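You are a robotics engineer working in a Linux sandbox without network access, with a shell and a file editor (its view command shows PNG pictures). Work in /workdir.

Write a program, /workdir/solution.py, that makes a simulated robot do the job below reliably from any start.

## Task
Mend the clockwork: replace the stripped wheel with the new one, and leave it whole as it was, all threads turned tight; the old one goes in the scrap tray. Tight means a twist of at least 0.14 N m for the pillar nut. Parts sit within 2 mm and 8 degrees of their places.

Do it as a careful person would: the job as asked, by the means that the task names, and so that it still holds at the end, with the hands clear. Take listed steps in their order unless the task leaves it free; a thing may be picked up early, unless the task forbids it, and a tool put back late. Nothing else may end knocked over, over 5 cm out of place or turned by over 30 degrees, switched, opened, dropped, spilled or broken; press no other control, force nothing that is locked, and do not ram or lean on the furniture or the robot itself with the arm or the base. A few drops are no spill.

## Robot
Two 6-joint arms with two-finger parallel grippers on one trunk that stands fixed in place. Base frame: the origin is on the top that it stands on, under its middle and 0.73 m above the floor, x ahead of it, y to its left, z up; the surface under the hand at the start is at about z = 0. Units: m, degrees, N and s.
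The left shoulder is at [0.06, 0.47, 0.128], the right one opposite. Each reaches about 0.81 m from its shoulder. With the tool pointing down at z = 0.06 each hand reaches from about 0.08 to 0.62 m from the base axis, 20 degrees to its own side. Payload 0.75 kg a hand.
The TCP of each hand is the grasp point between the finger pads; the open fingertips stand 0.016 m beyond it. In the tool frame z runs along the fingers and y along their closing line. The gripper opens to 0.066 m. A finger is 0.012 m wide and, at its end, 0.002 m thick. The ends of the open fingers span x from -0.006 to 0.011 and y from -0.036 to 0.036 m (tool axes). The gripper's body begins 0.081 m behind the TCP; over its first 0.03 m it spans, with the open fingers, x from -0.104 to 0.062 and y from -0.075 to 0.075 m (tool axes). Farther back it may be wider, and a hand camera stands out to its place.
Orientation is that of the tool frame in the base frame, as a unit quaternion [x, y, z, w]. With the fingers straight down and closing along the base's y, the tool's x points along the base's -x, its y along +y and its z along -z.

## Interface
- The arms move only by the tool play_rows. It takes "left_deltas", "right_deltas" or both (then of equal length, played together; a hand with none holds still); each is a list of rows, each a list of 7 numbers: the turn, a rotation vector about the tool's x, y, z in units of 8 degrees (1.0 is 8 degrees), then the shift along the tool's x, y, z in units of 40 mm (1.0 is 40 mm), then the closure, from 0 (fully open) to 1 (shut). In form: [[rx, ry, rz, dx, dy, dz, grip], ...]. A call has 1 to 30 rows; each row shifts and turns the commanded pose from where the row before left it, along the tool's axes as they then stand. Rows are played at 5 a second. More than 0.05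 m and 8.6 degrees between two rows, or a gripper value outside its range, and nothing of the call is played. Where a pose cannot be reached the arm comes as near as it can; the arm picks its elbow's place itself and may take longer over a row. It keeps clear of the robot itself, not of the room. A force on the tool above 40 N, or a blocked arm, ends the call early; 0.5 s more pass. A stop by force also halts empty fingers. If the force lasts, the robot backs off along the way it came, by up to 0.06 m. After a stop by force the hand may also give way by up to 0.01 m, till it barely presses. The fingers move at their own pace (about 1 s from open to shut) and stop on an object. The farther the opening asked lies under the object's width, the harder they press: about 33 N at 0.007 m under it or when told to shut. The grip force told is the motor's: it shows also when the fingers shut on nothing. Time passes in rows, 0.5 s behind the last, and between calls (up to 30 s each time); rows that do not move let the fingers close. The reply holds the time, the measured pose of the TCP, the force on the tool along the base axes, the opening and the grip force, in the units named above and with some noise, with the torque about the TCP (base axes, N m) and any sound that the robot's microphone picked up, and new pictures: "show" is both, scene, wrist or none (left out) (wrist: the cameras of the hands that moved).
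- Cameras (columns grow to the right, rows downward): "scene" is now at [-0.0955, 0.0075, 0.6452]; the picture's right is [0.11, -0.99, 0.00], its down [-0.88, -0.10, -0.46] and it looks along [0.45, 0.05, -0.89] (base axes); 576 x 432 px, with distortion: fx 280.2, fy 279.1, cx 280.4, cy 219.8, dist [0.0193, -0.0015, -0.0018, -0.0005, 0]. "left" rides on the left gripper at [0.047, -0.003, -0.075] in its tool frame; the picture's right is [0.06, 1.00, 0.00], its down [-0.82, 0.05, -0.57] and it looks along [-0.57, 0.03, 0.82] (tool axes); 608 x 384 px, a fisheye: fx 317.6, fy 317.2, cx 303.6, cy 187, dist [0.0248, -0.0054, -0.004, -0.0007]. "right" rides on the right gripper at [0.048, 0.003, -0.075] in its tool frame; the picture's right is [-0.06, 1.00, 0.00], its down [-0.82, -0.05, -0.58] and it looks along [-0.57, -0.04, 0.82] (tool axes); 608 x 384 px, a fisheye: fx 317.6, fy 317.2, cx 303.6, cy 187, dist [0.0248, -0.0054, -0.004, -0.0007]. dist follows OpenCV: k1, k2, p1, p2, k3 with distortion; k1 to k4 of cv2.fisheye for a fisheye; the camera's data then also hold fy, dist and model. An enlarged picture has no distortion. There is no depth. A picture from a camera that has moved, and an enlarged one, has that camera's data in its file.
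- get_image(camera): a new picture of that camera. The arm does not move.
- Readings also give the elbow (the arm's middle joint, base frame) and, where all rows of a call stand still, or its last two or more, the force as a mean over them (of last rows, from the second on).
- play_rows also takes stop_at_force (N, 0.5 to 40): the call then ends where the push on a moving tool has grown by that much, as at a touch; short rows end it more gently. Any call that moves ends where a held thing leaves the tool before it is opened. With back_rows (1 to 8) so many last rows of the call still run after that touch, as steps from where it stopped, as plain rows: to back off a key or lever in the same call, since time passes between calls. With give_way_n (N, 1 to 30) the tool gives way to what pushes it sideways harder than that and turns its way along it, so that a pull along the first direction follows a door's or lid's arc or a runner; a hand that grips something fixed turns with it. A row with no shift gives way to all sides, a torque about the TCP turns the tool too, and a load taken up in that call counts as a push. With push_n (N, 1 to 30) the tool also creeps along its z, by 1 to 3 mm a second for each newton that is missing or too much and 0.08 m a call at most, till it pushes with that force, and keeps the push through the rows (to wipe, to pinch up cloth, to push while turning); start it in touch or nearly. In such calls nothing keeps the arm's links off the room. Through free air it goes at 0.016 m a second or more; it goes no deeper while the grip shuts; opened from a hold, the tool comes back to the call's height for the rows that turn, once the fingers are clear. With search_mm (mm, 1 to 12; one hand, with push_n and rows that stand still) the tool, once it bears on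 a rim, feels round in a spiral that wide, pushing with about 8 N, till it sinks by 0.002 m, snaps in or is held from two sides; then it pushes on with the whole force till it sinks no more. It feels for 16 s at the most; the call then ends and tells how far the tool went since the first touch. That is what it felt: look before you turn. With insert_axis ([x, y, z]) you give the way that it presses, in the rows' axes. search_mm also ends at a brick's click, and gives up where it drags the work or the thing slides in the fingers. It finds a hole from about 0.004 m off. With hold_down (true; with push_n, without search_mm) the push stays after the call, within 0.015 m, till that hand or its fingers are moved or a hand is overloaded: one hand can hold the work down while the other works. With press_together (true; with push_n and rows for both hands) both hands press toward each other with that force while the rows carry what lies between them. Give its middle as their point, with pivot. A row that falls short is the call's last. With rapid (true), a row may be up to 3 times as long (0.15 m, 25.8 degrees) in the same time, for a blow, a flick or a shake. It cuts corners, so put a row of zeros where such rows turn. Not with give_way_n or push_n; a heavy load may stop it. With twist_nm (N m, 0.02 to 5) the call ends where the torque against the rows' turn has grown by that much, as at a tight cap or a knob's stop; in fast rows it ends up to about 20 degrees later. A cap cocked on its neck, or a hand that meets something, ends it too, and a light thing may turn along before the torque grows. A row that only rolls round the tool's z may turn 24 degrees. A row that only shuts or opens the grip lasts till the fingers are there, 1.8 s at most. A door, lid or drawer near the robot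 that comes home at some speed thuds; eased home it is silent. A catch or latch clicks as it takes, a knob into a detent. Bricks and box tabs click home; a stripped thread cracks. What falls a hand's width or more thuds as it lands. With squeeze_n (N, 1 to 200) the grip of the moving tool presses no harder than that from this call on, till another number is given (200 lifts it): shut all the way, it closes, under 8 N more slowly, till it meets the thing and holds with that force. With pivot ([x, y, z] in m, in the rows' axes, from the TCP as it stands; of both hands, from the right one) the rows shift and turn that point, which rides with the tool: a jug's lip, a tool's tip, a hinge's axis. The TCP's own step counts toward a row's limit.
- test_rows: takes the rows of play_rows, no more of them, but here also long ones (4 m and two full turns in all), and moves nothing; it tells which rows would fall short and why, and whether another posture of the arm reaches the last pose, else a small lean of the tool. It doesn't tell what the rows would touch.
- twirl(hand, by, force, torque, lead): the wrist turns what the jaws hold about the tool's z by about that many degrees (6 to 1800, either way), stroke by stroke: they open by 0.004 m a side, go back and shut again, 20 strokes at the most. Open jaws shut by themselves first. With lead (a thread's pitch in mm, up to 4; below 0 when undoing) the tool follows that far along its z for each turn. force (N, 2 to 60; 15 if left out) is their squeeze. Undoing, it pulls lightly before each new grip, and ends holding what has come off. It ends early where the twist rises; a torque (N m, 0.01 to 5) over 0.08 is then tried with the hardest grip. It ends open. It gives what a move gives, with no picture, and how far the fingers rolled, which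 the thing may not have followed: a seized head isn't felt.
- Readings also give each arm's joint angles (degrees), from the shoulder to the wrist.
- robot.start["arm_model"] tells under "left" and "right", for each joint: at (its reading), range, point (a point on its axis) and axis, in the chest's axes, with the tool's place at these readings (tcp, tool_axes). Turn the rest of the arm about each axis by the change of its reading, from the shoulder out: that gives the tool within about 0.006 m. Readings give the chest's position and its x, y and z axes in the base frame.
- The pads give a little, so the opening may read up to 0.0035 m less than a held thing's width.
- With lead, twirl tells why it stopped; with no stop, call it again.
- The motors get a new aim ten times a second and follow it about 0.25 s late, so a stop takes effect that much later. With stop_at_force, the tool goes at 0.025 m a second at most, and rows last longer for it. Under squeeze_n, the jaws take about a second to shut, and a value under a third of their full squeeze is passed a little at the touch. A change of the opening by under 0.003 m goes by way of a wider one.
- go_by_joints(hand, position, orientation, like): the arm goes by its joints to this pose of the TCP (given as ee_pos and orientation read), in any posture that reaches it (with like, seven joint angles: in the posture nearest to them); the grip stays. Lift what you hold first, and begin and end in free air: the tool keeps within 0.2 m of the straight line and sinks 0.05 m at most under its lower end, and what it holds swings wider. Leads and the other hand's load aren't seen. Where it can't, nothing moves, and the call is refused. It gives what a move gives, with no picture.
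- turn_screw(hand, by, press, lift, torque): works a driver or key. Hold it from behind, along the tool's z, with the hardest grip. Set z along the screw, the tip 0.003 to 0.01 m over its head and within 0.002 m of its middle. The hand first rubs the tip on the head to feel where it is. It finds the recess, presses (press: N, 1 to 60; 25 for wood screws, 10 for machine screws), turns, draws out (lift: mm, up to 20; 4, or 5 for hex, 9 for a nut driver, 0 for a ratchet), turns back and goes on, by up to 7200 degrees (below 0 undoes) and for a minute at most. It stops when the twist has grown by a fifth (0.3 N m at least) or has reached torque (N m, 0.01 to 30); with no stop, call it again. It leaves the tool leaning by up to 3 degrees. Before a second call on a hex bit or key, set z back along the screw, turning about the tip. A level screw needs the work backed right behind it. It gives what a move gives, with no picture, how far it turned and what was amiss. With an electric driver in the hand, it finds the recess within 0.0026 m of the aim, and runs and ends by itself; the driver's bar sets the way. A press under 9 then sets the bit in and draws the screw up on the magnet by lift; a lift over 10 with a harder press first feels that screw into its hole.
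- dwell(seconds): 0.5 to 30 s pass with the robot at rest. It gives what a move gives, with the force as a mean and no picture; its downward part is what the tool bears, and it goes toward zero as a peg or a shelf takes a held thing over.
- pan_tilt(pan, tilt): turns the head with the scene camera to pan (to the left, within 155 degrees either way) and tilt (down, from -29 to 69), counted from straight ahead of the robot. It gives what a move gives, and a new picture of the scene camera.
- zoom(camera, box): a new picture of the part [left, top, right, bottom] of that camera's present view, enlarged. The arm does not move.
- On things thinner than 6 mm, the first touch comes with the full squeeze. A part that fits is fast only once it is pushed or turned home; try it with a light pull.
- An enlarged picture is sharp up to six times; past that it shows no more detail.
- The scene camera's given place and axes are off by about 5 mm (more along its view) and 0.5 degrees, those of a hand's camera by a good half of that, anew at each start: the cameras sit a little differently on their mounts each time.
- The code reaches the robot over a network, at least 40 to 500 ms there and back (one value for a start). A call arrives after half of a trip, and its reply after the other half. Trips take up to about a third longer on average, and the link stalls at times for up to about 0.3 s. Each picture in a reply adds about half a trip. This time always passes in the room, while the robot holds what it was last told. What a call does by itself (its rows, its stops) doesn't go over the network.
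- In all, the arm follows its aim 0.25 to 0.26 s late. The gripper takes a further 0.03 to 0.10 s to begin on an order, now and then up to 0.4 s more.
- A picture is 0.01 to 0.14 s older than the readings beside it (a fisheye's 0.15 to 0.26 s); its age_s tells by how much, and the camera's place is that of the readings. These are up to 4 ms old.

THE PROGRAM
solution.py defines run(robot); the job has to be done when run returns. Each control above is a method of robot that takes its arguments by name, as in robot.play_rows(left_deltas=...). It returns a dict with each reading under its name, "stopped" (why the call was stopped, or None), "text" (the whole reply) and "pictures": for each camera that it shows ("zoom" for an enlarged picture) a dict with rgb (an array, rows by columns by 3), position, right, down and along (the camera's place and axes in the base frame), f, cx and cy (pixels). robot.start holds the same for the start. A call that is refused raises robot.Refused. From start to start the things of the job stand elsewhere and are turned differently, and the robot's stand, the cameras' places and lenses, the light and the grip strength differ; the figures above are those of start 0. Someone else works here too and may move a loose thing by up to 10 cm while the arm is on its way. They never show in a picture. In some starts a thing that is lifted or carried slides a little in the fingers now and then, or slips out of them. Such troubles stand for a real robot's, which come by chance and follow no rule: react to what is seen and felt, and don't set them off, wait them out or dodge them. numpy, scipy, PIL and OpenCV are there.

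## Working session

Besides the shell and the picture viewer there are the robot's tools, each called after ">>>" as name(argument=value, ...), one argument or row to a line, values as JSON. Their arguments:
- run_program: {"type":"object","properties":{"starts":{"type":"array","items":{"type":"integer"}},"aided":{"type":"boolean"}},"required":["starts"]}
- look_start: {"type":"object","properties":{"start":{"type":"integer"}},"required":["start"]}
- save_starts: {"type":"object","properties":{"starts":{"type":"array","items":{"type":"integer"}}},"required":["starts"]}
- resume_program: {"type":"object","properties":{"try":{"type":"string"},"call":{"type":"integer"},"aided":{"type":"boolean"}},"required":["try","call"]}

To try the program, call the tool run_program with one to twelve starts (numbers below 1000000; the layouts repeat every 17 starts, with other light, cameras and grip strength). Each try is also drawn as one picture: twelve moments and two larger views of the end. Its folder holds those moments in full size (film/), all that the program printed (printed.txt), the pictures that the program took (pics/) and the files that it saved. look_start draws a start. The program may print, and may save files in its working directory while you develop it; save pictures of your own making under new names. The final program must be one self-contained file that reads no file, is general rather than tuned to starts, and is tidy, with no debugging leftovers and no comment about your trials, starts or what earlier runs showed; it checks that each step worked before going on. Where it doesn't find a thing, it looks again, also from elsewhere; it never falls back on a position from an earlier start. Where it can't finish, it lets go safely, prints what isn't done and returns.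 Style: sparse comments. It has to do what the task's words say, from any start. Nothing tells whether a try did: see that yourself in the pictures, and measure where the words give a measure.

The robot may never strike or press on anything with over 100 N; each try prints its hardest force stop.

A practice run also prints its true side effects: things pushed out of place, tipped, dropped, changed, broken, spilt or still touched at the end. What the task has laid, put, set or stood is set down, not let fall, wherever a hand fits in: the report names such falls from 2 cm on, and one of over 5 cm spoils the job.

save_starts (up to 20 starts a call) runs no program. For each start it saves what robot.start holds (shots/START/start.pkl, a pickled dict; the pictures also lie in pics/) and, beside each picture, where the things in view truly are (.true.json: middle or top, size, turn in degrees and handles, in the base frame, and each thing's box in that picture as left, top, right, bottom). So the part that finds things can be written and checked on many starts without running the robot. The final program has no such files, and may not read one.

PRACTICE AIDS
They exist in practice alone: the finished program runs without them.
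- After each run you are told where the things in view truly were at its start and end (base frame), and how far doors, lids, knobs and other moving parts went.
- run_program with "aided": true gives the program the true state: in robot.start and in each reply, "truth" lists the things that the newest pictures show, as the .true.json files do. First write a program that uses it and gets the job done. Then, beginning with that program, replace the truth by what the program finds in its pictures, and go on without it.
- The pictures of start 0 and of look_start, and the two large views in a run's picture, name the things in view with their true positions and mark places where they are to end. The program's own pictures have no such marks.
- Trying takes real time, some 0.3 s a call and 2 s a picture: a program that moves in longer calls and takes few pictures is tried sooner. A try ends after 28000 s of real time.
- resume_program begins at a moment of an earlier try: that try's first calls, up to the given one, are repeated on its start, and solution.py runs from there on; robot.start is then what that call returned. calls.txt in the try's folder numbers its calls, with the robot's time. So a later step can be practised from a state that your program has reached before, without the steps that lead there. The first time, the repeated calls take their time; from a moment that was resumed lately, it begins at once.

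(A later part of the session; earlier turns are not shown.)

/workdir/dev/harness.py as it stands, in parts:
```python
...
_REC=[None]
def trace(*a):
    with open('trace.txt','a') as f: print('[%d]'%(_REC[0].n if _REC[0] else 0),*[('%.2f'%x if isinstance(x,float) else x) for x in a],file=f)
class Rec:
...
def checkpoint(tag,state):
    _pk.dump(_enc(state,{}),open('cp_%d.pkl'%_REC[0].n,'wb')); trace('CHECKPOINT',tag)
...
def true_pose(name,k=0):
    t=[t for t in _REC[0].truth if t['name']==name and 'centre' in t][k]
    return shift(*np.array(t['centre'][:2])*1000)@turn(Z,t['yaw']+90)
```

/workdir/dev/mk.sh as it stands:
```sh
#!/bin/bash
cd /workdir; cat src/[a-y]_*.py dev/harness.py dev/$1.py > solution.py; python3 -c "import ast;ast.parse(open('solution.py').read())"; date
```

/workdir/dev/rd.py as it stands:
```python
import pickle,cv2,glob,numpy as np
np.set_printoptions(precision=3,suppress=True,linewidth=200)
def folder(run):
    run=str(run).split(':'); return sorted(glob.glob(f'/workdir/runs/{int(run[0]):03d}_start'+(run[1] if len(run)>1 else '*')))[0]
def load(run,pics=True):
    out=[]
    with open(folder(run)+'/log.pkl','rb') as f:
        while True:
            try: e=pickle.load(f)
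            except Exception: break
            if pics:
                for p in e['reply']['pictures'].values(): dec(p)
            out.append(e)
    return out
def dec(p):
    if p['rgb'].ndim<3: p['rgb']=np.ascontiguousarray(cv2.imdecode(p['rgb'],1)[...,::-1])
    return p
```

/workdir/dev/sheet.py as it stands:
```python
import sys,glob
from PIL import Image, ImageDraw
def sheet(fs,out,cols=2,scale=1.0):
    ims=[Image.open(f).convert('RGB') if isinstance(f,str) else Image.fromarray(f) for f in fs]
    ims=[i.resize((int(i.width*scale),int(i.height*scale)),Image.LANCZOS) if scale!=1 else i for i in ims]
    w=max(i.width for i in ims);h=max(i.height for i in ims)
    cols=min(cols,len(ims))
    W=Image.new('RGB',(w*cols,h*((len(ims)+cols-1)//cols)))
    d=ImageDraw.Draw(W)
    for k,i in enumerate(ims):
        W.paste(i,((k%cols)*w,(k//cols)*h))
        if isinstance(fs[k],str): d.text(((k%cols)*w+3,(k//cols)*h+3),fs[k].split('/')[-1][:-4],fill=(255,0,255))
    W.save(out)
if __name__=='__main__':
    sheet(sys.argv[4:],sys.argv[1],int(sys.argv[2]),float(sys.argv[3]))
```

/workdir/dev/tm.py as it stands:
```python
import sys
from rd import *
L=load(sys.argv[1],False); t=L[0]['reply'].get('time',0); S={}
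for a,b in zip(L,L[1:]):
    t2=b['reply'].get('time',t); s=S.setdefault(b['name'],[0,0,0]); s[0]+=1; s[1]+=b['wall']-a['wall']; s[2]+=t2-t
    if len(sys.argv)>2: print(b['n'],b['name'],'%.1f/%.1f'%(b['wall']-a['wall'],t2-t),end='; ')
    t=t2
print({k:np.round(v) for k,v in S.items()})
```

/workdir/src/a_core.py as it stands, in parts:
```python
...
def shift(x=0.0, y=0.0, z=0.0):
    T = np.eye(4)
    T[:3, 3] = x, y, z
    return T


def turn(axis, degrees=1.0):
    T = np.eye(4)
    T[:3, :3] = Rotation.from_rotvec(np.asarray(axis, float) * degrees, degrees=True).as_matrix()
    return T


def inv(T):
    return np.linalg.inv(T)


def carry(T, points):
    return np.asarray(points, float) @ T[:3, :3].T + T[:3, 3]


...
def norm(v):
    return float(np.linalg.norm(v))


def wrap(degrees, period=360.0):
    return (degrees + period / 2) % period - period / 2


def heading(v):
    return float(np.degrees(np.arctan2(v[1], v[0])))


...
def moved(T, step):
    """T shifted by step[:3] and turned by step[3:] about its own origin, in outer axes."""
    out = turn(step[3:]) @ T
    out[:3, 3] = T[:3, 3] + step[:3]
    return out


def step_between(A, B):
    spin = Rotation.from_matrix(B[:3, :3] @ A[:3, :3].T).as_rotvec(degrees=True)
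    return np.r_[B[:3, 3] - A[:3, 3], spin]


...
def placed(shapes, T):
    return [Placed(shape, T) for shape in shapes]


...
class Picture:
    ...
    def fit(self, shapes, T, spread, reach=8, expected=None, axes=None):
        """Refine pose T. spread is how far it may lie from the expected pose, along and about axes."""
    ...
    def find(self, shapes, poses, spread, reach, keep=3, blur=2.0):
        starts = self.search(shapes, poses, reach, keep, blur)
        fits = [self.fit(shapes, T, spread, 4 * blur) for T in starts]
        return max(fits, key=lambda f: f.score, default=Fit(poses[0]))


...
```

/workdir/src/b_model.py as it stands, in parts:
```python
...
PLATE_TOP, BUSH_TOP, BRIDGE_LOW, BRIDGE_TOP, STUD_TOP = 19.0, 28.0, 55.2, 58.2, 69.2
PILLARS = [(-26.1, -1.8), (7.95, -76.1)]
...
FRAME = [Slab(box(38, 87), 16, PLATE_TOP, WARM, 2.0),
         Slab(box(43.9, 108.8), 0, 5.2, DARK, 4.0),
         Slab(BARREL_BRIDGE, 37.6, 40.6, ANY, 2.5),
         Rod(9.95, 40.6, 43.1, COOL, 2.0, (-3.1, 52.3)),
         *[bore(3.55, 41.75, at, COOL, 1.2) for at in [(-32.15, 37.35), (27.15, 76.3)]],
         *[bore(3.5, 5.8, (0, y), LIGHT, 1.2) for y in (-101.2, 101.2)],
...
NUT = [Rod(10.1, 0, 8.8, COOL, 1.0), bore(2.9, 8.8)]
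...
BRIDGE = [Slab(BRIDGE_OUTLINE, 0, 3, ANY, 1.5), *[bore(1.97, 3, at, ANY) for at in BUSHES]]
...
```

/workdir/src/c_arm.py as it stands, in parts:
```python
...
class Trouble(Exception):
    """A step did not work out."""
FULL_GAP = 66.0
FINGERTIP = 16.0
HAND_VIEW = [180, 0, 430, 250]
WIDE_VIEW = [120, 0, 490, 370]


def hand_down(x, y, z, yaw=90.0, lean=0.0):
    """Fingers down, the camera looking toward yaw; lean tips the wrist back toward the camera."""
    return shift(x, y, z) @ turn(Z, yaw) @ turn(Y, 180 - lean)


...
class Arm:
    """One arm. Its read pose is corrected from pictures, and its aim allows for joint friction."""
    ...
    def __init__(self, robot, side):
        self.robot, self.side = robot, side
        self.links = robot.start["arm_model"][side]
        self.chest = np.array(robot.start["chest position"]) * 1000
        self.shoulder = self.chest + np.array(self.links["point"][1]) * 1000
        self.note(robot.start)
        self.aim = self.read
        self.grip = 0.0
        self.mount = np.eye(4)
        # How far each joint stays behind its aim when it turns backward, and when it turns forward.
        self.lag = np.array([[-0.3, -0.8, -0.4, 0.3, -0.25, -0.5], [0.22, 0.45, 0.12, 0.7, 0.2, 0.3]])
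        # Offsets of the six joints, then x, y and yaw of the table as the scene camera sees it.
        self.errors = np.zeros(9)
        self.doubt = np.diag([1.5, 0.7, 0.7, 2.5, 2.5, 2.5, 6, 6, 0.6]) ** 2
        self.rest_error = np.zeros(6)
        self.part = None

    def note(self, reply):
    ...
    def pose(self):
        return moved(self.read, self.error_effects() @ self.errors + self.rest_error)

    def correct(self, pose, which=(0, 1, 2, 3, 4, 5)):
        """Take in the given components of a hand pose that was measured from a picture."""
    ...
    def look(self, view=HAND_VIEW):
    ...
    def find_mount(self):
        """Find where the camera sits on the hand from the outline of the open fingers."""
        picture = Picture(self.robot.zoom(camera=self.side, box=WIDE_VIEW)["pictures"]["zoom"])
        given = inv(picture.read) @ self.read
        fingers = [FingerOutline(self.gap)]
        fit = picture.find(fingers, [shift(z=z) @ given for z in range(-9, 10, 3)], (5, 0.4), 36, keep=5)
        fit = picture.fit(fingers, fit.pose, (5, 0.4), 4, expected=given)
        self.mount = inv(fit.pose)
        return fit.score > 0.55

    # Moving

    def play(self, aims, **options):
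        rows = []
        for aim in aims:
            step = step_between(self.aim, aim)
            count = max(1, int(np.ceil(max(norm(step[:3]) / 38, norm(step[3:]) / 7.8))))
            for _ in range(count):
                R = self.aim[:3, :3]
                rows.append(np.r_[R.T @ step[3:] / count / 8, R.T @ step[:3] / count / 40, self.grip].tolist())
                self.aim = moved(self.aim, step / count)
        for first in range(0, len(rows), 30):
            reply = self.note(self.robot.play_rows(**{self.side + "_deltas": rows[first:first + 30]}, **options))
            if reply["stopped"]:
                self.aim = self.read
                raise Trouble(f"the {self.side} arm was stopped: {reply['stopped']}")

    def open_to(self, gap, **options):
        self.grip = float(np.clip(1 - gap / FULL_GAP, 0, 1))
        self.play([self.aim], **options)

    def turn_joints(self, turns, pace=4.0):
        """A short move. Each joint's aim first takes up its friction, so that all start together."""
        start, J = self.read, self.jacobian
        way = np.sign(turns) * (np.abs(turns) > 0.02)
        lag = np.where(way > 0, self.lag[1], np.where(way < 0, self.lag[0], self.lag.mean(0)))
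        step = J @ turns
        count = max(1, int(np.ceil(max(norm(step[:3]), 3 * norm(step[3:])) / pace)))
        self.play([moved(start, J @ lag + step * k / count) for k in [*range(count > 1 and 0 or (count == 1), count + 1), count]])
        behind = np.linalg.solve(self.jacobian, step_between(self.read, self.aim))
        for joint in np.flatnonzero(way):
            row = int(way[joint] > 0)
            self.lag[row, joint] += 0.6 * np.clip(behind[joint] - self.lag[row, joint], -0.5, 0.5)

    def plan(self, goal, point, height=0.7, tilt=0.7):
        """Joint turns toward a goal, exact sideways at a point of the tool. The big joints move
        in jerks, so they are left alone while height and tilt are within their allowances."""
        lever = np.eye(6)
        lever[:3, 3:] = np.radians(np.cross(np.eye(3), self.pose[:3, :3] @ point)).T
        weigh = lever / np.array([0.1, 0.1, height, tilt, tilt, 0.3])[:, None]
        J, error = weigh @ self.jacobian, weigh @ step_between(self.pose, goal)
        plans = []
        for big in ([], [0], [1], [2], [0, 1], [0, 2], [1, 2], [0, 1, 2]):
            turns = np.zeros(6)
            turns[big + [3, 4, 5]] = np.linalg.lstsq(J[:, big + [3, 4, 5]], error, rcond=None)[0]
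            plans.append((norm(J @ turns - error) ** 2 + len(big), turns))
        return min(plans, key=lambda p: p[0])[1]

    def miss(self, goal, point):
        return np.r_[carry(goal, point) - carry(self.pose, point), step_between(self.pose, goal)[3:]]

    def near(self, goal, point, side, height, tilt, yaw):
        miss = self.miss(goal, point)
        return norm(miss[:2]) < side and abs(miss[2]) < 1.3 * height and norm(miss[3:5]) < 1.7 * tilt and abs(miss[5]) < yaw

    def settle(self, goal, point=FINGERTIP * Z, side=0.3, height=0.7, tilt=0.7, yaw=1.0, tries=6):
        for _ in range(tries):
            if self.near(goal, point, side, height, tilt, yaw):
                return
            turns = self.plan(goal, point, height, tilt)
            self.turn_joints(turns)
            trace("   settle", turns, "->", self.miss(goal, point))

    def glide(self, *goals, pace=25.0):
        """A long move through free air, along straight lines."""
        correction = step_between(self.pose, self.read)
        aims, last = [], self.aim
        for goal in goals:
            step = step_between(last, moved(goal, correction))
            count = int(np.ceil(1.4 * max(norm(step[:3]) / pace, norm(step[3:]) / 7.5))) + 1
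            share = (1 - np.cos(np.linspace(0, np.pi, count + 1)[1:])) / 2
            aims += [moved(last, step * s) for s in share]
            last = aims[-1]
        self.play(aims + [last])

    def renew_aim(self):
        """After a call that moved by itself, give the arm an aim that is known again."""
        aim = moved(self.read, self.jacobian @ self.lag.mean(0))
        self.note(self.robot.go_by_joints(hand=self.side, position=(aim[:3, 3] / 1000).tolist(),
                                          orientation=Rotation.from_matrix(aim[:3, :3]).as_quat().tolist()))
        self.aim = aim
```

```bash
cd /workdir && python3 dev/sheet.py pics/a.png 3 1 runs/011*/pics/{003_scene,018_right,020_right}.png; cd dev; python3 -c "
from rd import *
L=load(11,False); print(L[3]['reply']['right hand would fall short'], L[5]['reply']['every row is in reach']); print(L[0]['reply']['arm_model']['right'])"
```

```text
row 9, 10, 11, 12, 13, 14 (row 9: the arm would meet the robot's body; short by 0.0 m and 9.0 degrees; another posture of the arm reaches the last pose) 
{'at': [50.43, 10.17, 0.0, 66.28, 0.07, 104.57, 50.03], 'range': [[-175.0, 175.0], [-104.0, 70.0], [0.0, 0.0], [2.0, 178.0], [-175.0, 175.0], [-105.0, 126.0], [-175.0, 175.0]], 'point': [[0.06, -0.47, -0.048], [0.06, -0.47, 0.0], [0.06, -0.47, 0.0], [0.1311, -0.384, 0.2848], [0.255, -0.2341, 0.3317], [0.3169, -0.1592, 0.3551], [0.3156, -0.1605, 0.2504]], 'axis': [[0.0, 0.0, 1.0], [-0.7708, 0.6371, 0.0], [0.0, 0.0, 0.0], [-0.7708, 0.6371, 0.0], [0.6193, 0.7494, 0.2343], [-0.771, 0.6369, 0.0011], [-0.0122, -0.013, -0.9998]], 'slides': [False, False, False, False, False, False, False], 'tcp': [0.3145, -0.1618, 0.1554], 'tool_axes': [[-0.9999, -0.0064, 0.0115], [-0.0065, 0.9999, -0.0129], [-0.0114, -0.013, -0.9999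]]}
```

View /workdir/pics/a.png

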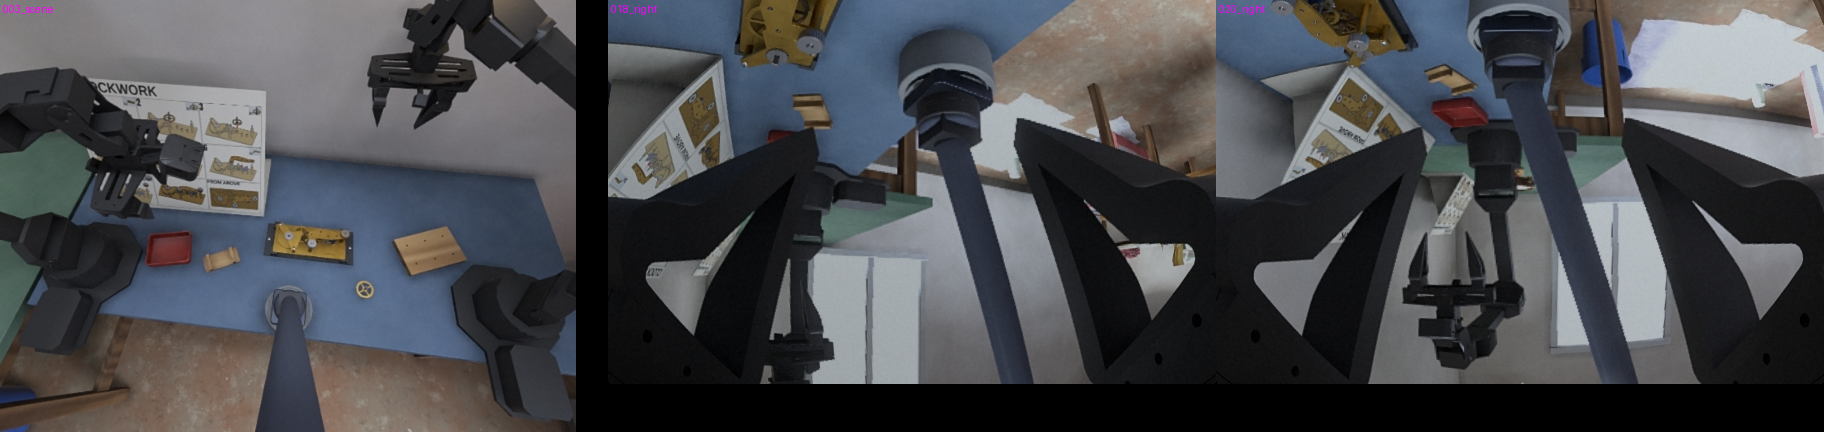

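View /workdir/runs/011_start0/film.png

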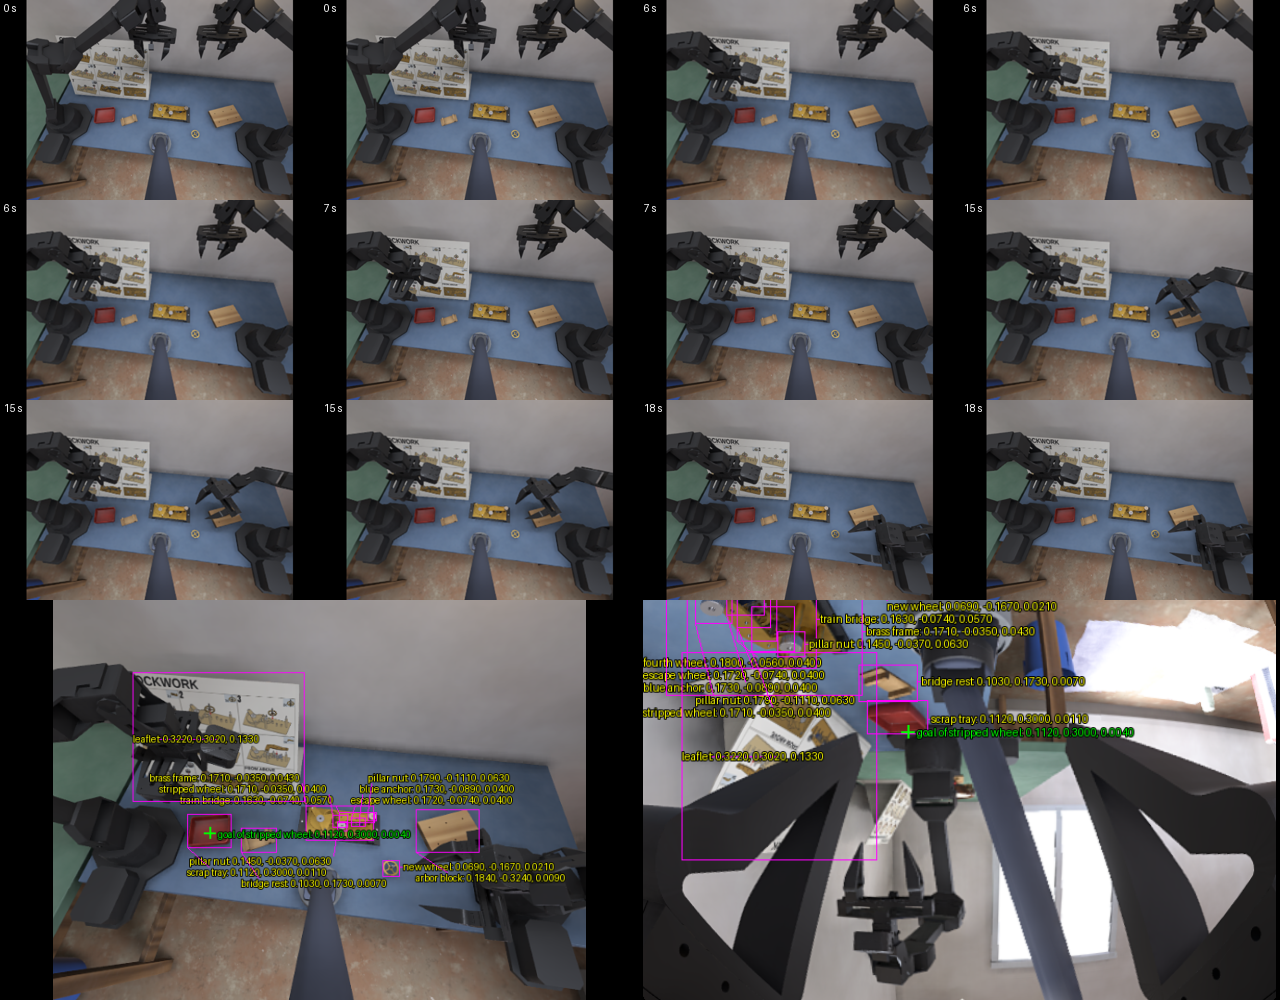

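```bash
cd /workdir && python3 - <<'EOF'
s=open('src/c_arm.py').read()
i=s.index('    # Moving')
s=s[:i]+'''    # Moving

    def play(self, aims, **options):
        far, wide = (100, 25.5) if options.get("rapid") else (38, 7.8)
        rows = []
        for aim in aims:
            step = step_between(self.aim, aim)
            count = max(1, int(np.ceil(max(norm(step[:3]) / far, norm(step[3:]) / wide))))
            for _ in range(count):
                R = self.aim[:3, :3]
                row = np.r_[R.T @ step[3:] / count / 8, R.T @ step[:3] / count / 40, self.grip]
                rows.append(row.round(7).tolist())
                self.aim = moved(self.aim, step / count)
        for first in range(0, len(rows), 30):
            reply = self.note(self.robot.play_rows(**{self.side + "_deltas": rows[first:first + 30]}, **options))
            if reply["stopped"]:
                self.aim = self.read
                raise Trouble(f"the {self.side} arm was stopped: {reply['stopped']}")

    def open_to(self, gap, **options):
        self.grip = float(np.clip(1 - gap / FULL_GAP, 0, 1))
        self.play([self.aim], **options)

    @property
    def behind(self):
        """How far each joint is behind its aim, apart from its sag."""
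        return np.linalg.solve(self.jacobian, step_between(self.read, self.aim)) - self.sag

    def learn_sag(self, way, rate):
        expected = np.where(way != 0, way * FRICTION, np.clip(self.behind, -FRICTION, FRICTION))
        self.sag = self.sag + rate * np.clip(self.behind - expected, -0.8, 0.8)

    def nudge(self, turns, pace=4.0, free=True):
        """A short move. Each joint's aim first takes up its friction, so that all start together."""
        way = np.sign(turns) * (np.abs(turns) > 0.02)
        start, step = moved(self.read, self.jacobian @ (self.sag + way * FRICTION)), self.jacobian @ turns
        count = int(np.ceil(max(norm(step[:3]), 3 * norm(step[3:]), 0.1) / pace))
        self.play([moved(start, step * min(k / count, 1)) for k in range(1, count + 2)])
        if free:
            self.learn_sag(way, 0.3)

    def plan(self, goal, point, height=0.7, tilt=0.7):
        """Joint turns toward a goal, exact sideways at a point of the tool. The big joints move
        in jerks, so they are left alone while height and tilt are within their allowances."""
        lever = np.eye(6)
        lever[:3, 3:] = np.radians(np.cross(np.eye(3), self.pose[:3, :3] @ point)).T
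        weigh = lever / np.array([0.1, 0.1, height, tilt, tilt, 0.3])[:, None]
        J, error = weigh @ self.jacobian, weigh @ step_between(self.pose, goal)
        plans = []
        for big in ([], [0], [1], [2], [0, 1], [0, 2], [1, 2], [0, 1, 2]):
            turns = np.zeros(6)
            turns[big + [3, 4, 5]] = np.linalg.lstsq(J[:, big + [3, 4, 5]], error, rcond=None)[0]
            plans.append((norm(J @ turns - error) ** 2 + len(big), turns))
        return min(plans, key=lambda p: p[0])[1]

    def miss(self, goal, point=TIP):
        return np.r_[carry(goal, point) - carry(self.pose, point), step_between(self.pose, goal)[3:]]

    def settle(self, goal, point=TIP, side=0.8, height=0.8, tilt=0.8, tries=8):
        for attempt in range(tries + 1):
            miss = self.miss(goal, point)
            trace("   settle", miss, self.sag)
            if (np.abs([norm(miss[:2]), miss[2], norm(miss[3:5]), miss[5]]) < (side, 1.3 * height, 1.7 * tilt, 1.2)).all():
                return True
            if attempt < tries:
                self.nudge(self.plan(goal, point, height, tilt))
        return False

    def aim_for(self, goal):
        return moved(goal, step_between(self.pose, self.read) + self.jacobian @ self.sag)

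    def glide(self, *goals, pace=30.0):
        """A long move through free air, along straight lines."""
        aims, last = [], self.aim
        for goal in goals:
            step = step_between(last, self.aim_for(goal))
            count = int(np.ceil(1.57 * max(norm(step[:3]) / pace, norm(step[3:]) / 15))) + 1
            aims += [moved(last, step * s) for s in (1 - np.cos(np.linspace(0, np.pi, count + 1)[1:])) / 2]
            last = aims[-1]
        self.play(aims + [last], rapid=True)
        turns = np.linalg.solve(self.jacobian, step)
        trace("   glide", self.behind + self.sag, np.sign(turns))
        self.learn_sag(np.sign(turns) * (np.abs(turns) > 1.5), 0.6)

    def go_by_joints(self, aim):
        self.note(self.robot.go_by_joints(hand=self.side, position=(aim[:3, 3] / 1000).tolist(),
                                          orientation=Rotation.from_matrix(aim[:3, :3]).as_quat().tolist()))
        self.aim = aim
'''
s=s.replace('''        # How far each joint stays behind its aim when it turns backward, and when it turns forward.
        self.lag = np.array([[-0.3, -0.8, -0.4, 0.3, -0.25, -0.5], [0.22, 0.45, 0.12, 0.7, 0.2, 0.3]])
''','''        self.sag = np.zeros(6)
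''').replace('FINGERTIP = 16.0\n','''FINGERTIP = 16.0
TIP = FINGERTIP * Z
FRICTION = np.array([0.25, 0.55, 0.3, 0.1, 0.1, 0.3])  # how far each joint trails its aim
''')
open('src/c_arm.py','w').write(s)
EOF
cat > dev/e5.py <<'EOF'
def run(robot):
    robot=Rec(robot)
    a=Arm(robot,'right'); l=Arm(robot,'left'); F=true_pose('brass frame')
    trace(a.find_mount(),a.mount[:3,3],l.find_mount(),l.mount[:3,3])
    l.glide(hand_down(200,150,330,0),hand_down(110,250,260,-90))
    a.go_by_joints(hand_down(250,-200,250,0)); trace(a.behind,a.angles,a.reply['time'])
    a.play([a.aim]); trace(a.behind)
    S=FRAME+placed(BRIDGE,shift(z=BRIDGE_LOW))+sum([placed(NUT,shift(*p,BRIDGE_TOP)) for p in PILLARS],[])
    a.glide(F@hand_down(0,-50,135))
    def fix(first=False):
        pic=a.look(WIDE_VIEW if first else HAND_VIEW); T=inv(pic.camera)@F
        if first:
            f=pic.find(S,[T@shift(z=z)@turn(Z,y) for z in (-8,0,8) for y in range(-6,7,2)],(10,4),70,5,3)
            f=pic.fit(S,f.pose,(10,4),6)
        else: f=pic.find(S,[T],(3,.5),16,2)
        P=F@inv(f.pose)@inv(a.mount); trace('fix',f.score,step_between(a.pose,P)); a.correct(P)
    fix(True); fix()
    def G(yaw,z): return F@hand_down(*PILLARS[1],z+FINGERTIP,yaw)@shift(-3)
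    a.glide(G(90,80)); fix()
    a.open_to(36)
    y0=90+a.angles[5]-167; y1=y0+334
    a.glide(G(y0,76)); a.settle(G(y0,72),side=1.5,height=2)
    checkpoint('x',(a,l,F))
    for k in range(11):
        z=BRIDGE_TOP+3+.7*k
        a.settle(G(y0,z),side=1.2)
        a.open_to(0,squeeze_n=200 if k==0 else 12); t0=a.reply['time']
        a.play([a.aim_for(G(y,z+.5)) for y in np.linspace(y0,y1,15)[1:]],rapid=True)
        t=[t for t in robot.truth if 'nut' in t['name']][-1]
        trace('turned',a.miss(G(y1,z)),a.gap,a.reply['right_ft_force'],a.reply['right_wrist_torque'],t['centre'],t['foot_top_z'],t['yaw'],t['tilt'],t0,a.reply['time'])
        a.open_to(36)
        a.play([a.aim@turn(Z,d) for d in (75,150)],rapid=True)
        robot.note=('nut',a.pose,a.mount); a.look()
        a.play([a.aim@turn(Z,d) for d in (92,184)],rapid=True)
        checkpoint('x',(a,l,F))
EOF
dev/mk.sh e5
```

```text
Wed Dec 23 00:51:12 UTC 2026
```

>>> run_program(
  starts=[0],
  aided=true,
)

```text
start 0: the program ran to its end; ended at 264 s after 131 calls; force stops 0; side effects: none; picture: runs/012_start0/film.png
truly, at the start (base frame, m): new wheel middle [0.069, -0.167, 0.021], turned 124.0 degrees; fourth wheel middle [0.18, -0.056, 0.04], turned -90.0 degrees; escape wheel middle [0.172, -0.074, 0.04], turned -90.0 degrees; blue anchor middle [0.173, -0.089, 0.04], turned -90.0 degrees; train bridge middle [0.163, -0.074, 0.057], turned -90.0 degrees; pillar nut middle [0.145, -0.037, 0.063], turned -90.0 degrees; pillar nut middle [0.179, -0.111, 0.063], turned -90.0 degrees; stripped wheel middle [0.171, -0.035, 0.04], turned -90.0 degrees; scrap tray top [0.112, 0.3, 0.004], turned -78.0 degrees; brass frame middle [0.171, -0.035, 0.043], turned -90.0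 degrees; leaflet middle [0.322, 0.302, 0.133], turned -88.0 degrees; arbor block middle [0.184, -0.324, 0.009], turned -68.0 degrees; bridge rest middle [0.103, 0.173, 0.007], turned -64.0 degrees; scrap tray middle [0.112, 0.3, 0.011], turned -78.0 degrees
truly, at the end (base frame, m): new wheel middle [0.069, -0.167, 0.021], turned 124.0 degrees; fourth wheel middle [0.18, -0.056, 0.04], turned -90.0 degrees; escape wheel middle [0.172, -0.074, 0.04], turned -90.0 degrees; blue anchor middle [0.173, -0.089, 0.04], turned -90.0 degrees; train bridge middle [0.163, -0.074, 0.057], turned -90.0 degrees; pillar nut middle [0.145, -0.037, 0.063], turned -90.0 degrees; pillar nut middle [0.179, -0.111, 0.068], turned -130.0 degrees; stripped wheel middle [0.171, -0.035, 0.04], turned -90.0 degrees; scrap tray top [0.112, 0.3, 0.004], turned -78.0 degrees; brass frame middle [0.171, -0.035, 0.043], turned -90.0 degrees; arbor block middle [0.184, -0.324, 0.009], turned -68.0 degrees; scrap tray middle [0.112, 0.3, 0.011], turned -78.0 degrees; bridge rest middle [0.103, 0.173, 0.007], turned -64.0 degrees; leaflet middle [0.322, 0.302, 0.133], turned -88.0 degrees
```

```bash
cd /workdir; cut -c1-220 runs/012*/trace.txt; cd dev; python3 tm.py 12
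```

```text
[2] True [ 47.77   1.37 -76.69] True [ 49.94  -2.52 -78.79]
[3]    glide [-0.46  0.08 -0.24  0.35  0.47 -1.07] [ 1. -1.  1.  1. -1. -1.]
[4] [ 0.21 -1.42  0.17 -0.   -0.32  0.55] [54.6 -4.2 92.1  0.1 93.5 54.2] 6.60
[5] [ 0.2  -1.36  0.05 -0.   -0.25  0.54]
[6]    glide [ 0.48 -0.16 -1.13  0.07  0.21 -0.03] [ 1.  1. -1. -1. -1. -1.]
[7] fix 0.75 [-0.47  5.71  2.2   0.99 -2.45  1.53]
[8] fix 0.74 [-0.02  0.18  0.04 -0.05 -0.02  0.02]
[9]    glide [-0.59 -1.52 -0.02  0.42 -0.2  -0.58] [-1. -1.  1.  1. -1. -1.]
[10] fix 0.70 [-0.45 -0.18 -0.43  0.25  0.11  0.06]
[12]   TEXT play_rows ['right hand out of reach, approached as far as the arm can: row 17 (row 17: joint 6 at its end (1 is at the shoulder); short by 0.003 m and 8.0 degrees)'] None
[12]    glide [ -0.29  -1.53  -0.02   0.13  -0.16 -18.46] [ 1. -1.  1. -1. -1. -1.]
[12]    settle [ 0.9  -1.14 -0.77  0.57  0.09 18.25] [-0.39 -0.89 -0.35  0.23 -0.03 -0.58]
[13]    settle [ 1.25  0.13 -0.97  0.91  0.24 17.84] [-0.39 -0.89 -0.35  0.22 -0.06 -0.82]
[14]    settle [ 0.83 -1.09 -0.96  0.68  0.81 17.42] [-0.44 -0.89 -0.35  0.36 -0.02 -1.06]
[15]    settle [ 1.74  1.77 -1.17  1.49  0.63 17.28] [-0.44 -0.89 -0.35  0.25 -0.18 -1.3 ]
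[16]    settle [ 0.56  0.01 -0.96  1.09  1.04 17.26] [-0.45 -0.89 -0.35  0.35 -0.22 -1.54]
[17]    settle [ 0.42  0.19 -1.09  1.09  1.2  17.16] [-0.45 -0.89 -0.35  0.4  -0.23 -1.78]
[18]    settle [-0.47 -0.22 -1.09  0.66  0.33 18.16] [-0.44 -0.89 -0.35  0.42 -0.05 -2.02]
[19]    settle [ 2.34  1.83 -0.33  1.23  0.23 17.84] [-0.47 -0.89 -0.35  0.46 -0.09 -2.26]
[20]    settle [ 0.32  0.56 -0.25  0.84  0.8  17.67] [-0.47 -0.89 -0.35  0.56 -0.15 -2.5 ]
[20] CHECKPOINT x
[20]    settle [  0.32   0.56 -11.05   0.84   0.8   17.67] [-0.47 -0.89 -0.35  0.56 -0.15 -2.5 ]
[21]    settle [ 1.51  0.16 -0.24  0.83  0.77 17.51] [-0.47 -0.89 -0.34  0.57 -0.22 -2.74]
[22]    settle [ 1.49  0.48 -0.14  0.91  0.85 17.51] [-0.47 -0.89 -0.34  0.53 -0.25 -2.98]
[23]    settle [ 1.75  1.6   0.85  1.08  1.   17.09] [-0.47 -0.89 -0.34  0.54 -0.27 -3.22]
[24]    settle [ 1.83  0.54  0.58  0.75  0.69 17.5 ] [-0.63 -0.89 -0.43  0.68 -0.21 -3.46]
[25]    settle [ 1.8   0.26  0.69  0.68  1.26 16.83] [-0.69 -0.89 -0.43  0.81 -0.23 -3.7 ]
[26]    settle [ 2.31  1.03  2.32  0.57  0.37 18.  ] [-0.8  -0.89 -0.5   0.84 -0.08 -3.94]
[27]    settle [ 2.37  0.7   0.55  0.66  0.93 17.59] [-0.87 -0.89 -0.59  0.92 -0.06 -4.18]
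[28]    settle [ 2.59  0.14  0.18  0.33  0.46 17.5 ] [-1.01 -0.89 -0.59  0.98 -0.01 -4.42]
[30]   TEXT play_rows ['right hand out of reach, approached as far as the arm can: row 1 (row 1: joint 6 at its end (1 is at the shoulder); short by 0.001 m and 24.0 degrees)'] None
[30] turned [ 0.39  0.04  0.14  0.38  0.48 -8.66] 17.70 [1.2, 5.9, 0.0] [-0.12, -0.03, -0.03] [0.179, -0.111, 0.063] [0.058, 0.067] -90.00 0 84.20 85.00
[34] CHECKPOINT x
[34]    settle [ 2.48  0.52  0.77  0.36  0.44 -9.61] [-1.01 -0.89 -0.59  0.98 -0.01 -4.42]
[35]    settle [-0.51  0.25  1.26 -0.04  0.38 -8.88] [-1.07 -0.89 -0.59  1.15 -0.02 -4.18]
[36]    settle [-0.86  0.89 -1.66 -0.37  1.03 -7.91] [-1.07 -0.75 -0.59  1.3   0.02 -3.94]
[37]    settle [-0.94  0.43  0.45 -0.53  1.03 -7.92] [-1.07 -0.74 -0.59  1.36  0.08 -3.7 ]
[38]    settle [-0.41 -0.31  0.74 -0.7   1.03 -7.6 ] [-1.07 -0.74 -0.59  1.4   0.09 -3.46]
[39]    settle [ 1.21  0.33  0.75 -0.49  0.93 -7.12] [-1.07 -0.74 -0.64  1.4   0.11 -3.22]
[40]    settle [ 2.53 -0.25  0.41 -0.66  0.46 -7.11] [-1.23 -0.74 -0.64  1.47  0.08 -2.98]
[41]    settle [ 0.63 -0.3   1.21 -0.97  0.47 -6.8 ] [-1.29 -0.74 -0.64  1.53  0.13 -2.74]
[42]    settle [-0.58  1.24  1.29 -0.65  0.77 -6.31] [-1.29 -0.74 -0.74  1.58  0.21 -2.5 ]
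[44] turned [ 0.6   2.37 -1.97  0.5   0.17 -5.49] 18.10 [0.4, 0.2, 7.9] [-0.26, 0.03, -0.07] [0.179, -0.111, 0.064] [0.059, 0.068] -139.00 0 110.00 113.50
[48] CHECKPOINT x
[48]    settle [ 1.72  0.22 -1.31  0.07  0.2  -6.91] [-1.29 -0.74 -0.74  1.58  0.21 -2.5 ]
[49]    settle [ 0.27  0.27  0.42  0.15 -0.05 -6.27] [-1.32 -0.79 -0.74  1.63  0.12 -2.26]
[50]    settle [ 0.34 -0.64  0.77 -0.1   0.2  -6.03] [-1.32 -0.79 -0.74  1.63  0.18 -2.02]
[51]    settle [ 0.21 -0.23  0.77 -0.03  0.27 -5.71] [-1.32 -0.79 -0.74  1.6   0.18 -1.78]
[52]    settle [ 0.78 -0.2   0.46  0.13  0.43 -5.79] [-1.32 -0.79 -0.74  1.62  0.11 -1.54]
[53]    settle [ 1.32 -1.17  0.71 -0.37 -0.04 -5.22] [-1.38 -0.79 -0.74  1.6   0.15 -1.3 ]
[54]    settle [-0.31  0.18  0.66  0.04  0.34 -4.98] [-1.38 -0.79 -0.74  1.61  0.11 -1.06]
[55]    settle [-0.19 -0.56  0.45 -0.13  0.34 -4.41] [-1.38 -0.79 -0.74  1.59  0.1  -0.82]
[56]    settle [ 0.54 -0.29  0.49  0.03  0.18 -4.82] [-1.38 -0.79 -0.74  1.58  0.06 -0.58]
[58] turned [-0.28 -0.32 -1.62  0.24  0.29 -3.23] 18.10 [1.1, 3.1, 3.6] [-0.18, 0.05, -0.12] [0.179, -0.111, 0.064] [0.06, 0.069] 174.00 0 135.90 139.30
[62] CHECKPOINT x
[62]    settle [ 3.01 -0.89  0.22 -0.05 -0.05 -5.29] [-1.38 -0.79 -0.74  1.58  0.06 -0.58]
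[63]    settle [ 1.33 -1.12  0.31 -0.3  -0.13 -4.4 ] [-1.43 -0.79 -0.74  1.53  0.08 -0.34]
[64]    settle [-1.02 -0.68  0.33 -0.22  0.43 -3.76] [-1.43 -0.79 -0.74  1.55  0.15 -0.1 ]
[65]    settle [-0.73 -0.72  0.25 -0.05  0.42 -3.84] [-1.43 -0.79 -0.74  1.62  0.15  0.14]
[66]    settle [-0.31  0.78 -0.12  0.26  0.25 -3.51] [-1.43 -0.79 -0.74  1.63  0.08  0.38]
[67]    settle [ 0.06 -0.59 -0.02 -0.07  0.1  -3.43] [-1.43 -0.79 -0.74  1.57  0.08  0.62]
[68]    settle [-0.62  0.74  0.06  0.17  0.33 -3.27] [-1.43 -0.79 -0.74  1.64  0.08  0.86]
[69]    settle [-0.69 -1.29  0.15 -0.32  0.34 -2.79] [-1.43 -0.79 -0.74  1.65  0.16  1.1 ]
[70]    settle [-0.59 -1.05  0.15 -0.17  0.33 -2.46] [-1.43 -0.79 -0.74  1.67  0.21  1.34]
[72] turned [ 0.34  1.1  -1.36  0.48  0.04 -1.53] 18.10 [0.4, 0.8, 5.0] [-0.06, 0.01, -0.15] [0.179, -0.111, 0.065] [0.061, 0.07] 127.00 0 158.80 162.30
[76] CHECKPOINT x
[76]    settle [ 2.09 -0.73 -0.68  0.08 -0.07 -3.26] [-1.43 -0.79 -0.74  1.67  0.21  1.34]
[77]    settle [ 0.04  0.69 -0.94  0.4   0.39 -2.52] [-1.43 -0.79 -0.74  1.64  0.17  1.58]
[78]    settle [ 0.35 -0.23  0.65 -0.01  0.48 -2.22] [-1.43 -0.79 -0.77  1.64  0.22  1.82]
[79]    settle [ 0.56  0.55  0.58  0.22  0.39 -1.89] [-1.43 -0.79 -0.77  1.59  0.13  2.06]
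[80]    settle [-0.34 -0.83  0.7  -0.27  0.56 -1.58] [-1.43 -0.79 -0.77  1.56  0.24  2.3 ]
[81]    settle [-0.19  0.05  0.73 -0.02  0.63 -1.41] [-1.43 -0.79 -0.77  1.57  0.24  2.54]
[82]    settle [-0.07  0.07  0.63  0.05  0.55 -1.33] [-1.43 -0.79 -0.77  1.57  0.23  2.78]
[83]    settle [ 0.36 -0.04  0.54 -0.04  0.47 -1.08] [-1.43 -0.79 -0.77  1.54  0.23  3.02]
[85] turned [ 1.02  2.01 -1.29  0.65  0.14 -0.35] 18.10 [-1.1, -1.0, 5.4] [-0.08, -0.13, -0.1] [0.179, -0.111, 0.066] [0.061, 0.07] 81.00 0 178.90 182.60
[89] CHECKPOINT x
[89]    settle [ 1.71 -0.56 -0.61  0.04  0.23 -1.39] [-1.43 -0.79 -0.77  1.54  0.23  3.02]
[90]    settle [-0.29 -0.42 -0.59  0.12  0.62 -0.75] [-1.43 -0.79 -0.77  1.5   0.23  3.26]
[92] turned [ 0.72  0.56 -1.79  0.38  0.12  0.32] 18.10 [-0.6, -1.0, 4.5] [0.06, -0.05, -0.08] [0.179, -0.111, 0.066] [0.062, 0.071] 35.00 0 191.50 195.00
[96] CHECKPOINT x
[96]    settle [ 1.75 -1.54 -0.63 -0.2   0.16 -1.23] [-1.43 -0.79 -0.77  1.5   0.23  3.26]
[97]    settle [-0.   -0.4  -0.67  0.12  0.63 -0.74] [-1.43 -0.79 -0.77  1.49  0.23  3.48]
[99] turned [-0.32 -0.69 -1.24 -0.05  0.4   0.57] 18.10 [1.4, 3.6, 3.8] [-0.05, 0.09, -0.16] [0.179, -0.111, 0.067] [0.063, 0.072] -10.00 0 204.10 207.60
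[103] CHECKPOINT x
[103]    settle [ 1.83 -0.84 -0.22  0.12  0.15 -1.06] [-1.43 -0.79 -0.77  1.49  0.23  3.48]
[104]    settle [-0.43 -0.28 -0.57  0.19  0.7  -0.09] [-1.43 -0.79 -0.77  1.49  0.25  3.52]
[106] turned [ 0.07 -0.26 -1.04  0.04  0.46  0.58] 18.10 [0.8, 2.5, 1.5] [-0.08, 0.04, -0.11] [0.179, -0.111, 0.068] [0.063, 0.072] -55.00 0 216.70 220.10
[110] CHECKPOINT x
[110]    settle [ 2.02 -0.24  0.19  0.12  0.15 -1.22] [-1.43 -0.79 -0.77  1.49  0.25  3.52]
[111]    settle [-0.36  0.1   0.4   0.2   0.86 -0.33] [-1.43 -0.79 -0.77  1.54  0.26  3.58]
[113] turned [ 0.05 -0.79  0.4   0.23  0.16  0.32] 19.20 [0.6, 2.7, 0.1] [0.1, -0.01, -0.13] [0.179, -0.111, 0.068] [0.063, 0.072] -84.00 0 229.50 233.50
[117] CHECKPOINT x
[117]    settle [ 1.76 -0.71  1.6   0.19  0.07 -1.06] [-1.43 -0.79 -0.77  1.54  0.26  3.58]
[118]    settle [-0.49 -0.91  1.01  0.12  0.62 -0.33] [-1.43 -0.85 -0.77  1.54  0.32  3.69]
[120] turned [-0.26 -1.15  0.6   0.38  0.12  0.33] 18.10 [1.6, 3.9, 0.7] [0.06, 0.04, -0.12] [0.179, -0.111, 0.068] [0.063, 0.072] -100.00 1 242.30 245.90
[124] CHECKPOINT x
[124]    settle [ 1.62 -0.61  2.5   0.28  0.14 -0.98] [-1.43 -0.85 -0.77  1.54  0.32  3.69]
[125]    settle [-0.11 -0.59  0.63  0.11  0.62 -0.16] [-1.43 -0.89 -0.77  1.52  0.35  3.76]
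[127] turned [-0.   -0.44  0.56  0.1   0.36  0.84] 19.20 [1.8, 4.9, 2.8] [-0.12, 0.11, -0.12] [0.179, -0.111, 0.068] [0.063, 0.072] -130.00 0 254.80 258.20
[131] CHECKPOINT x
{'zoom': array([16., 25.,  0.]), 'play_rows': array([114., 278., 263.]), 'go_by_joints': array([1., 2., 1.])}
```

```bash
cd /workdir && python3 - <<'EOF'
s=open('src/c_arm.py').read()
i=s.index('    def aim_for')
s=s[:i]+'''    def aim_for(self, goal):
        return moved(goal, step_between(self.pose, self.read) + self.jacobian @ self.sag)

    def bearing(self, T):
        return heading(T[:3, 3] - self.shoulder)

    def yaw_of(self, T):
        """A hand pose's yaw, counted the way round that the wrist can go."""
        return self.bearing(T) + wrap(heading(T[:3, 1]) - 90 - self.bearing(T))

    def glide(self, *goals, pace=30.0):
        """A long move through free air, along straight lines."""
        aims, last = [], self.aim
        for goal in map(self.aim_for, goals):
            spin = np.r_[0, 0, 0, Z * (self.yaw_of(goal) - self.yaw_of(last))]
            step = step_between(moved(last, spin), goal)
            count = int(np.ceil(1.57 * max(norm(step[:3]) / pace, norm(step[3:] + spin[3:]) / 15))) + 1
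            shares = (1 - np.cos(np.linspace(0, np.pi, count + 1)[1:])) / 2
            aims += [moved(moved(last, spin * s), step * s) for s in shares]
            last = goal
        self.play(aims + [last], rapid=True)
        turns = np.linalg.solve(self.jacobian, step + spin)
        trace("   glide", self.behind + self.sag, np.sign(turns))
        self.learn_sag(np.sign(turns) * (np.abs(turns) > 1.5), 0.6)

    def turns_for(self, shift_by):
        return np.linalg.solve(self.jacobian, np.r_[shift_by, 0, 0, 0])

    def rise(self, height):
        self.nudge(self.turns_for(height * Z), pace=3.0, free=False)

    def sink(self, depth, most):
        """Go down by depth, then on until something bears the hand. Tells whether it does."""
        top = self.pose[2, 3]
        self.nudge(self.turns_for(-depth * Z), pace=1.5, free=False)
        while (short := depth - (top - self.pose[2, 3])) < 3.5:
            trace("   sink", depth, short, self.reply[self.side + "_ft_force"])
            if depth >= most:
                return False
            more = min(5.0 - short, 4.0)
            self.play([shift(z=-more * k / 3) @ self.aim for k in (1, 2, 3, 3)])
            depth += more
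        trace("   sunk", depth, short, self.reply[self.side + "_ft_force"])
        return True

    def renew_aim(self, aim):
        """Rows only tell steps; this tells the arm a whole pose."""
        self.note(self.robot.go_by_joints(hand=self.side, position=(aim[:3, 3] / 1000).tolist(),
                                          orientation=Rotation.from_matrix(aim[:3, :3]).as_quat().tolist()))
        self.aim = aim
'''
s=s.replace('''            if reply["stopped"]:
                self.aim = self.read
                raise Trouble(f"the {self.side} arm was stopped: {reply['stopped']}")''','''            if reply["stopped"] or "out of reach" in reply["text"]:
                self.aim = self.read
                raise Trouble(f"the {self.side} arm was stopped: {reply['stopped'] or 'out of reach'}")''')
open('src/c_arm.py','w').write(s)
EOF
cat > dev/e6.py <<'EOF'
def tr(name,k=0):
    t=[t for t in _REC[0].truth if name in t['name'] and 'centre' in t]
    for t in t: trace('   TRUE',t['name'],np.array(t['centre'])*1e3,np.array(t['foot_top_z'])*1e3,t['yaw'],t['tilt'])
def run(robot):
    robot=Rec(robot)
    a=Arm(robot,'right'); l=Arm(robot,'left'); F=true_pose('brass frame')
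    trace(a.find_mount(),a.mount[:3,3],l.find_mount(),l.mount[:3,3])
    l.renew_aim(shift(z=10)@l.read); a.renew_aim(shift(z=10)@a.read)
    l.glide(hand_down(200,150,330,0),hand_down(110,250,260,-90))
    S=FRAME+placed(BRIDGE,shift(z=BRIDGE_LOW))+sum([placed(NUT,shift(*p,BRIDGE_TOP)) for p in PILLARS],[])
    a.glide(F@hand_down(0,-50,135))
    def fix(first=False):
        robot.note=('fix',a.pose,a.mount,a.gap)
        pic=a.look(WIDE_VIEW if first else HAND_VIEW); T=inv(pic.camera)@F
        if first:
            f=pic.find(S,[T@shift(z=z)@turn(Z,y) for z in (-8,0,8) for y in range(-6,7,2)],(10,4),70,5,3)
            f=pic.fit(S,f.pose,(10,4),6)
        else: f=pic.find(S,[T],(3,.5),16,2)
        P=F@inv(f.pose)@inv(a.mount); trace('fix',f.score,step_between(a.pose,P)); a.correct(P)
    def snap(tag): robot.note=(tag,a.pose,a.mount,a.gap); a.look()
    fix(True)
    for n in (1,0):
        def G(yaw,z): return F@hand_down(*PILLARS[n],z+FINGERTIP,yaw)@shift(-3.3)
        a.glide(G(90,85)); fix()
        a.open_to(36)
        y0=a.bearing(a.read)-166; y1=y0+332
        a.glide(G(y0,76)); a.settle(G(y0,70),side=2,height=2)
        for k in range(8):
            z=BRIDGE_TOP+2.5+.6*k
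            if k: a.open_to(36); a.play([a.aim@turn(Z,d) for d in (166,332)],rapid=True)
            a.settle(G(y0,z),side=1.3)
            a.open_to(0)
            a.play([a.aim_for(G(y,z+.5)) for y in np.linspace(y0,y1 if k<7 else 90,15)[1:]],rapid=True)
            trace('turned',a.miss(G(y1,z)),a.gap,a.reply['right_ft_force'],a.reply['right_wrist_torque'],a.reply['time']); tr('nut')
        del S[-2:]
        a.rise(20); tr('nut'); snap('nut held')
        P=hand_down(290,-130-50*n,18,90)@shift(-3.3)
        a.glide(shift(z=80)@P,shift(z=20)@P); snap('nut held')
        a.settle(shift(z=6)@P,side=2,height=2); a.sink(6,20); trace(a.pose[:3,3]); tr('nut')
        a.open_to(36); snap('nut table'); a.rise(25); snap('nut table'); a.glide(shift(z=90)@P); tr('nut')
        checkpoint('x',(a,l,F,S))
    def G(z): return F@hand_down(4.5,-21,z+FINGERTIP,90)@shift(-3.6)
    a.glide(G(85)); fix(); a.open_to(40); a.settle(G(64)); fix(); a.settle(G(53.5))
    a.open_to(0); trace(a.gap); a.rise(28); tr('bridge'); tr('wheel'); tr('anchor'); snap('bridge held')
    del S[len(FRAME):]
    P=hand_down(290,-20,16,90)@shift(-3.6)
    a.glide(shift(z=82)@P,shift(z=20)@P); snap('bridge held')
    a.settle(shift(z=6)@P,side=2,height=2); a.sink(6,20); trace(a.pose[:3,3]); tr('train bridge')
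    a.open_to(40); a.rise(25); snap('bridge table'); a.glide(shift(z=60)@P); snap('bridge table'); tr('train bridge')
    a.open_to(66); a.glide(shift(z=120)@P)
    checkpoint('x',(a,l,F,S))
    for p,yaw,lean in [((0,-20,100),90,0),((0,-30,105),180,0),((0,-30,105),0,0),((10,-30,98),180,35),((5,-30,100),135,30),((-5,-30,100),45,25),((-10,-35,100),0,25)]:
        a.glide(F@hand_down(*p,yaw,lean)); snap('open')
    a.glide(F@hand_down(0,-40,110))
    checkpoint('x',(a,l,F,S))
EOF
dev/mk.sh e6
```

```text
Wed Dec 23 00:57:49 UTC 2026
```

>>> run_program(
  starts=[0],
  aided=true,
)

```text
start 0: the program ran to its end; ended at 302 s after 165 calls; force stops 0; side effects: none; picture: runs/013_start0/film.png
truly, at the start (base frame, m): new wheel middle [0.069, -0.167, 0.021], turned 124.0 degrees; fourth wheel middle [0.18, -0.056, 0.04], turned -90.0 degrees; escape wheel middle [0.172, -0.074, 0.04], turned -90.0 degrees; blue anchor middle [0.173, -0.089, 0.04], turned -90.0 degrees; train bridge middle [0.163, -0.074, 0.057], turned -90.0 degrees; pillar nut middle [0.145, -0.037, 0.063], turned -90.0 degrees; pillar nut middle [0.179, -0.111, 0.063], turned -90.0 degrees; stripped wheel middle [0.171, -0.035, 0.04], turned -90.0 degrees; scrap tray top [0.112, 0.3, 0.004], turned -78.0 degrees; brass frame middle [0.171, -0.035, 0.043], turned -90.0 degrees; leaflet middle [0.322, 0.302, 0.133], turned -88.0 degrees; arbor block middle [0.184, -0.324, 0.009], turned -68.0 degrees; bridge rest middle [0.103, 0.173, 0.007], turned -64.0 degrees; scrap tray middle [0.112, 0.3, 0.011], turned -78.0 degrees
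truly, at the end (base frame, m): new wheel middle [0.069, -0.167, 0.021], turned 124.0 degrees; fourth wheel middle [0.18, -0.056, 0.04], turned -90.0 degrees; escape wheel middle [0.171, -0.074, 0.04], turned -90.0 degrees; blue anchor middle [0.173, -0.089, 0.04], turned -91.0 degrees; train bridge middle [0.279, -0.039, 0.002], turned -89.0 degrees; pillar nut middle [0.289, -0.128, 0.005], turned -126.0 degrees; pillar nut middle [0.289, -0.18, 0.005], turned -157.0 degrees; stripped wheel middle [0.171, -0.035, 0.04], turned -90.0 degrees; scrap tray top [0.112, 0.3, 0.004], turned -78.0 degrees; brass frame middle [0.171, -0.035, 0.043], turned -90.0 degrees; scrap tray middle [0.112, 0.3, 0.011], turned -78.0 degrees; bridge rest middle [0.103, 0.173, 0.007], turned -64.0 degrees; arbor block middle [0.184, -0.324, 0.009], turned -68.0 degrees; leaflet middle [0.324, 0.307, 0.133], turned -88.0 degrees
```

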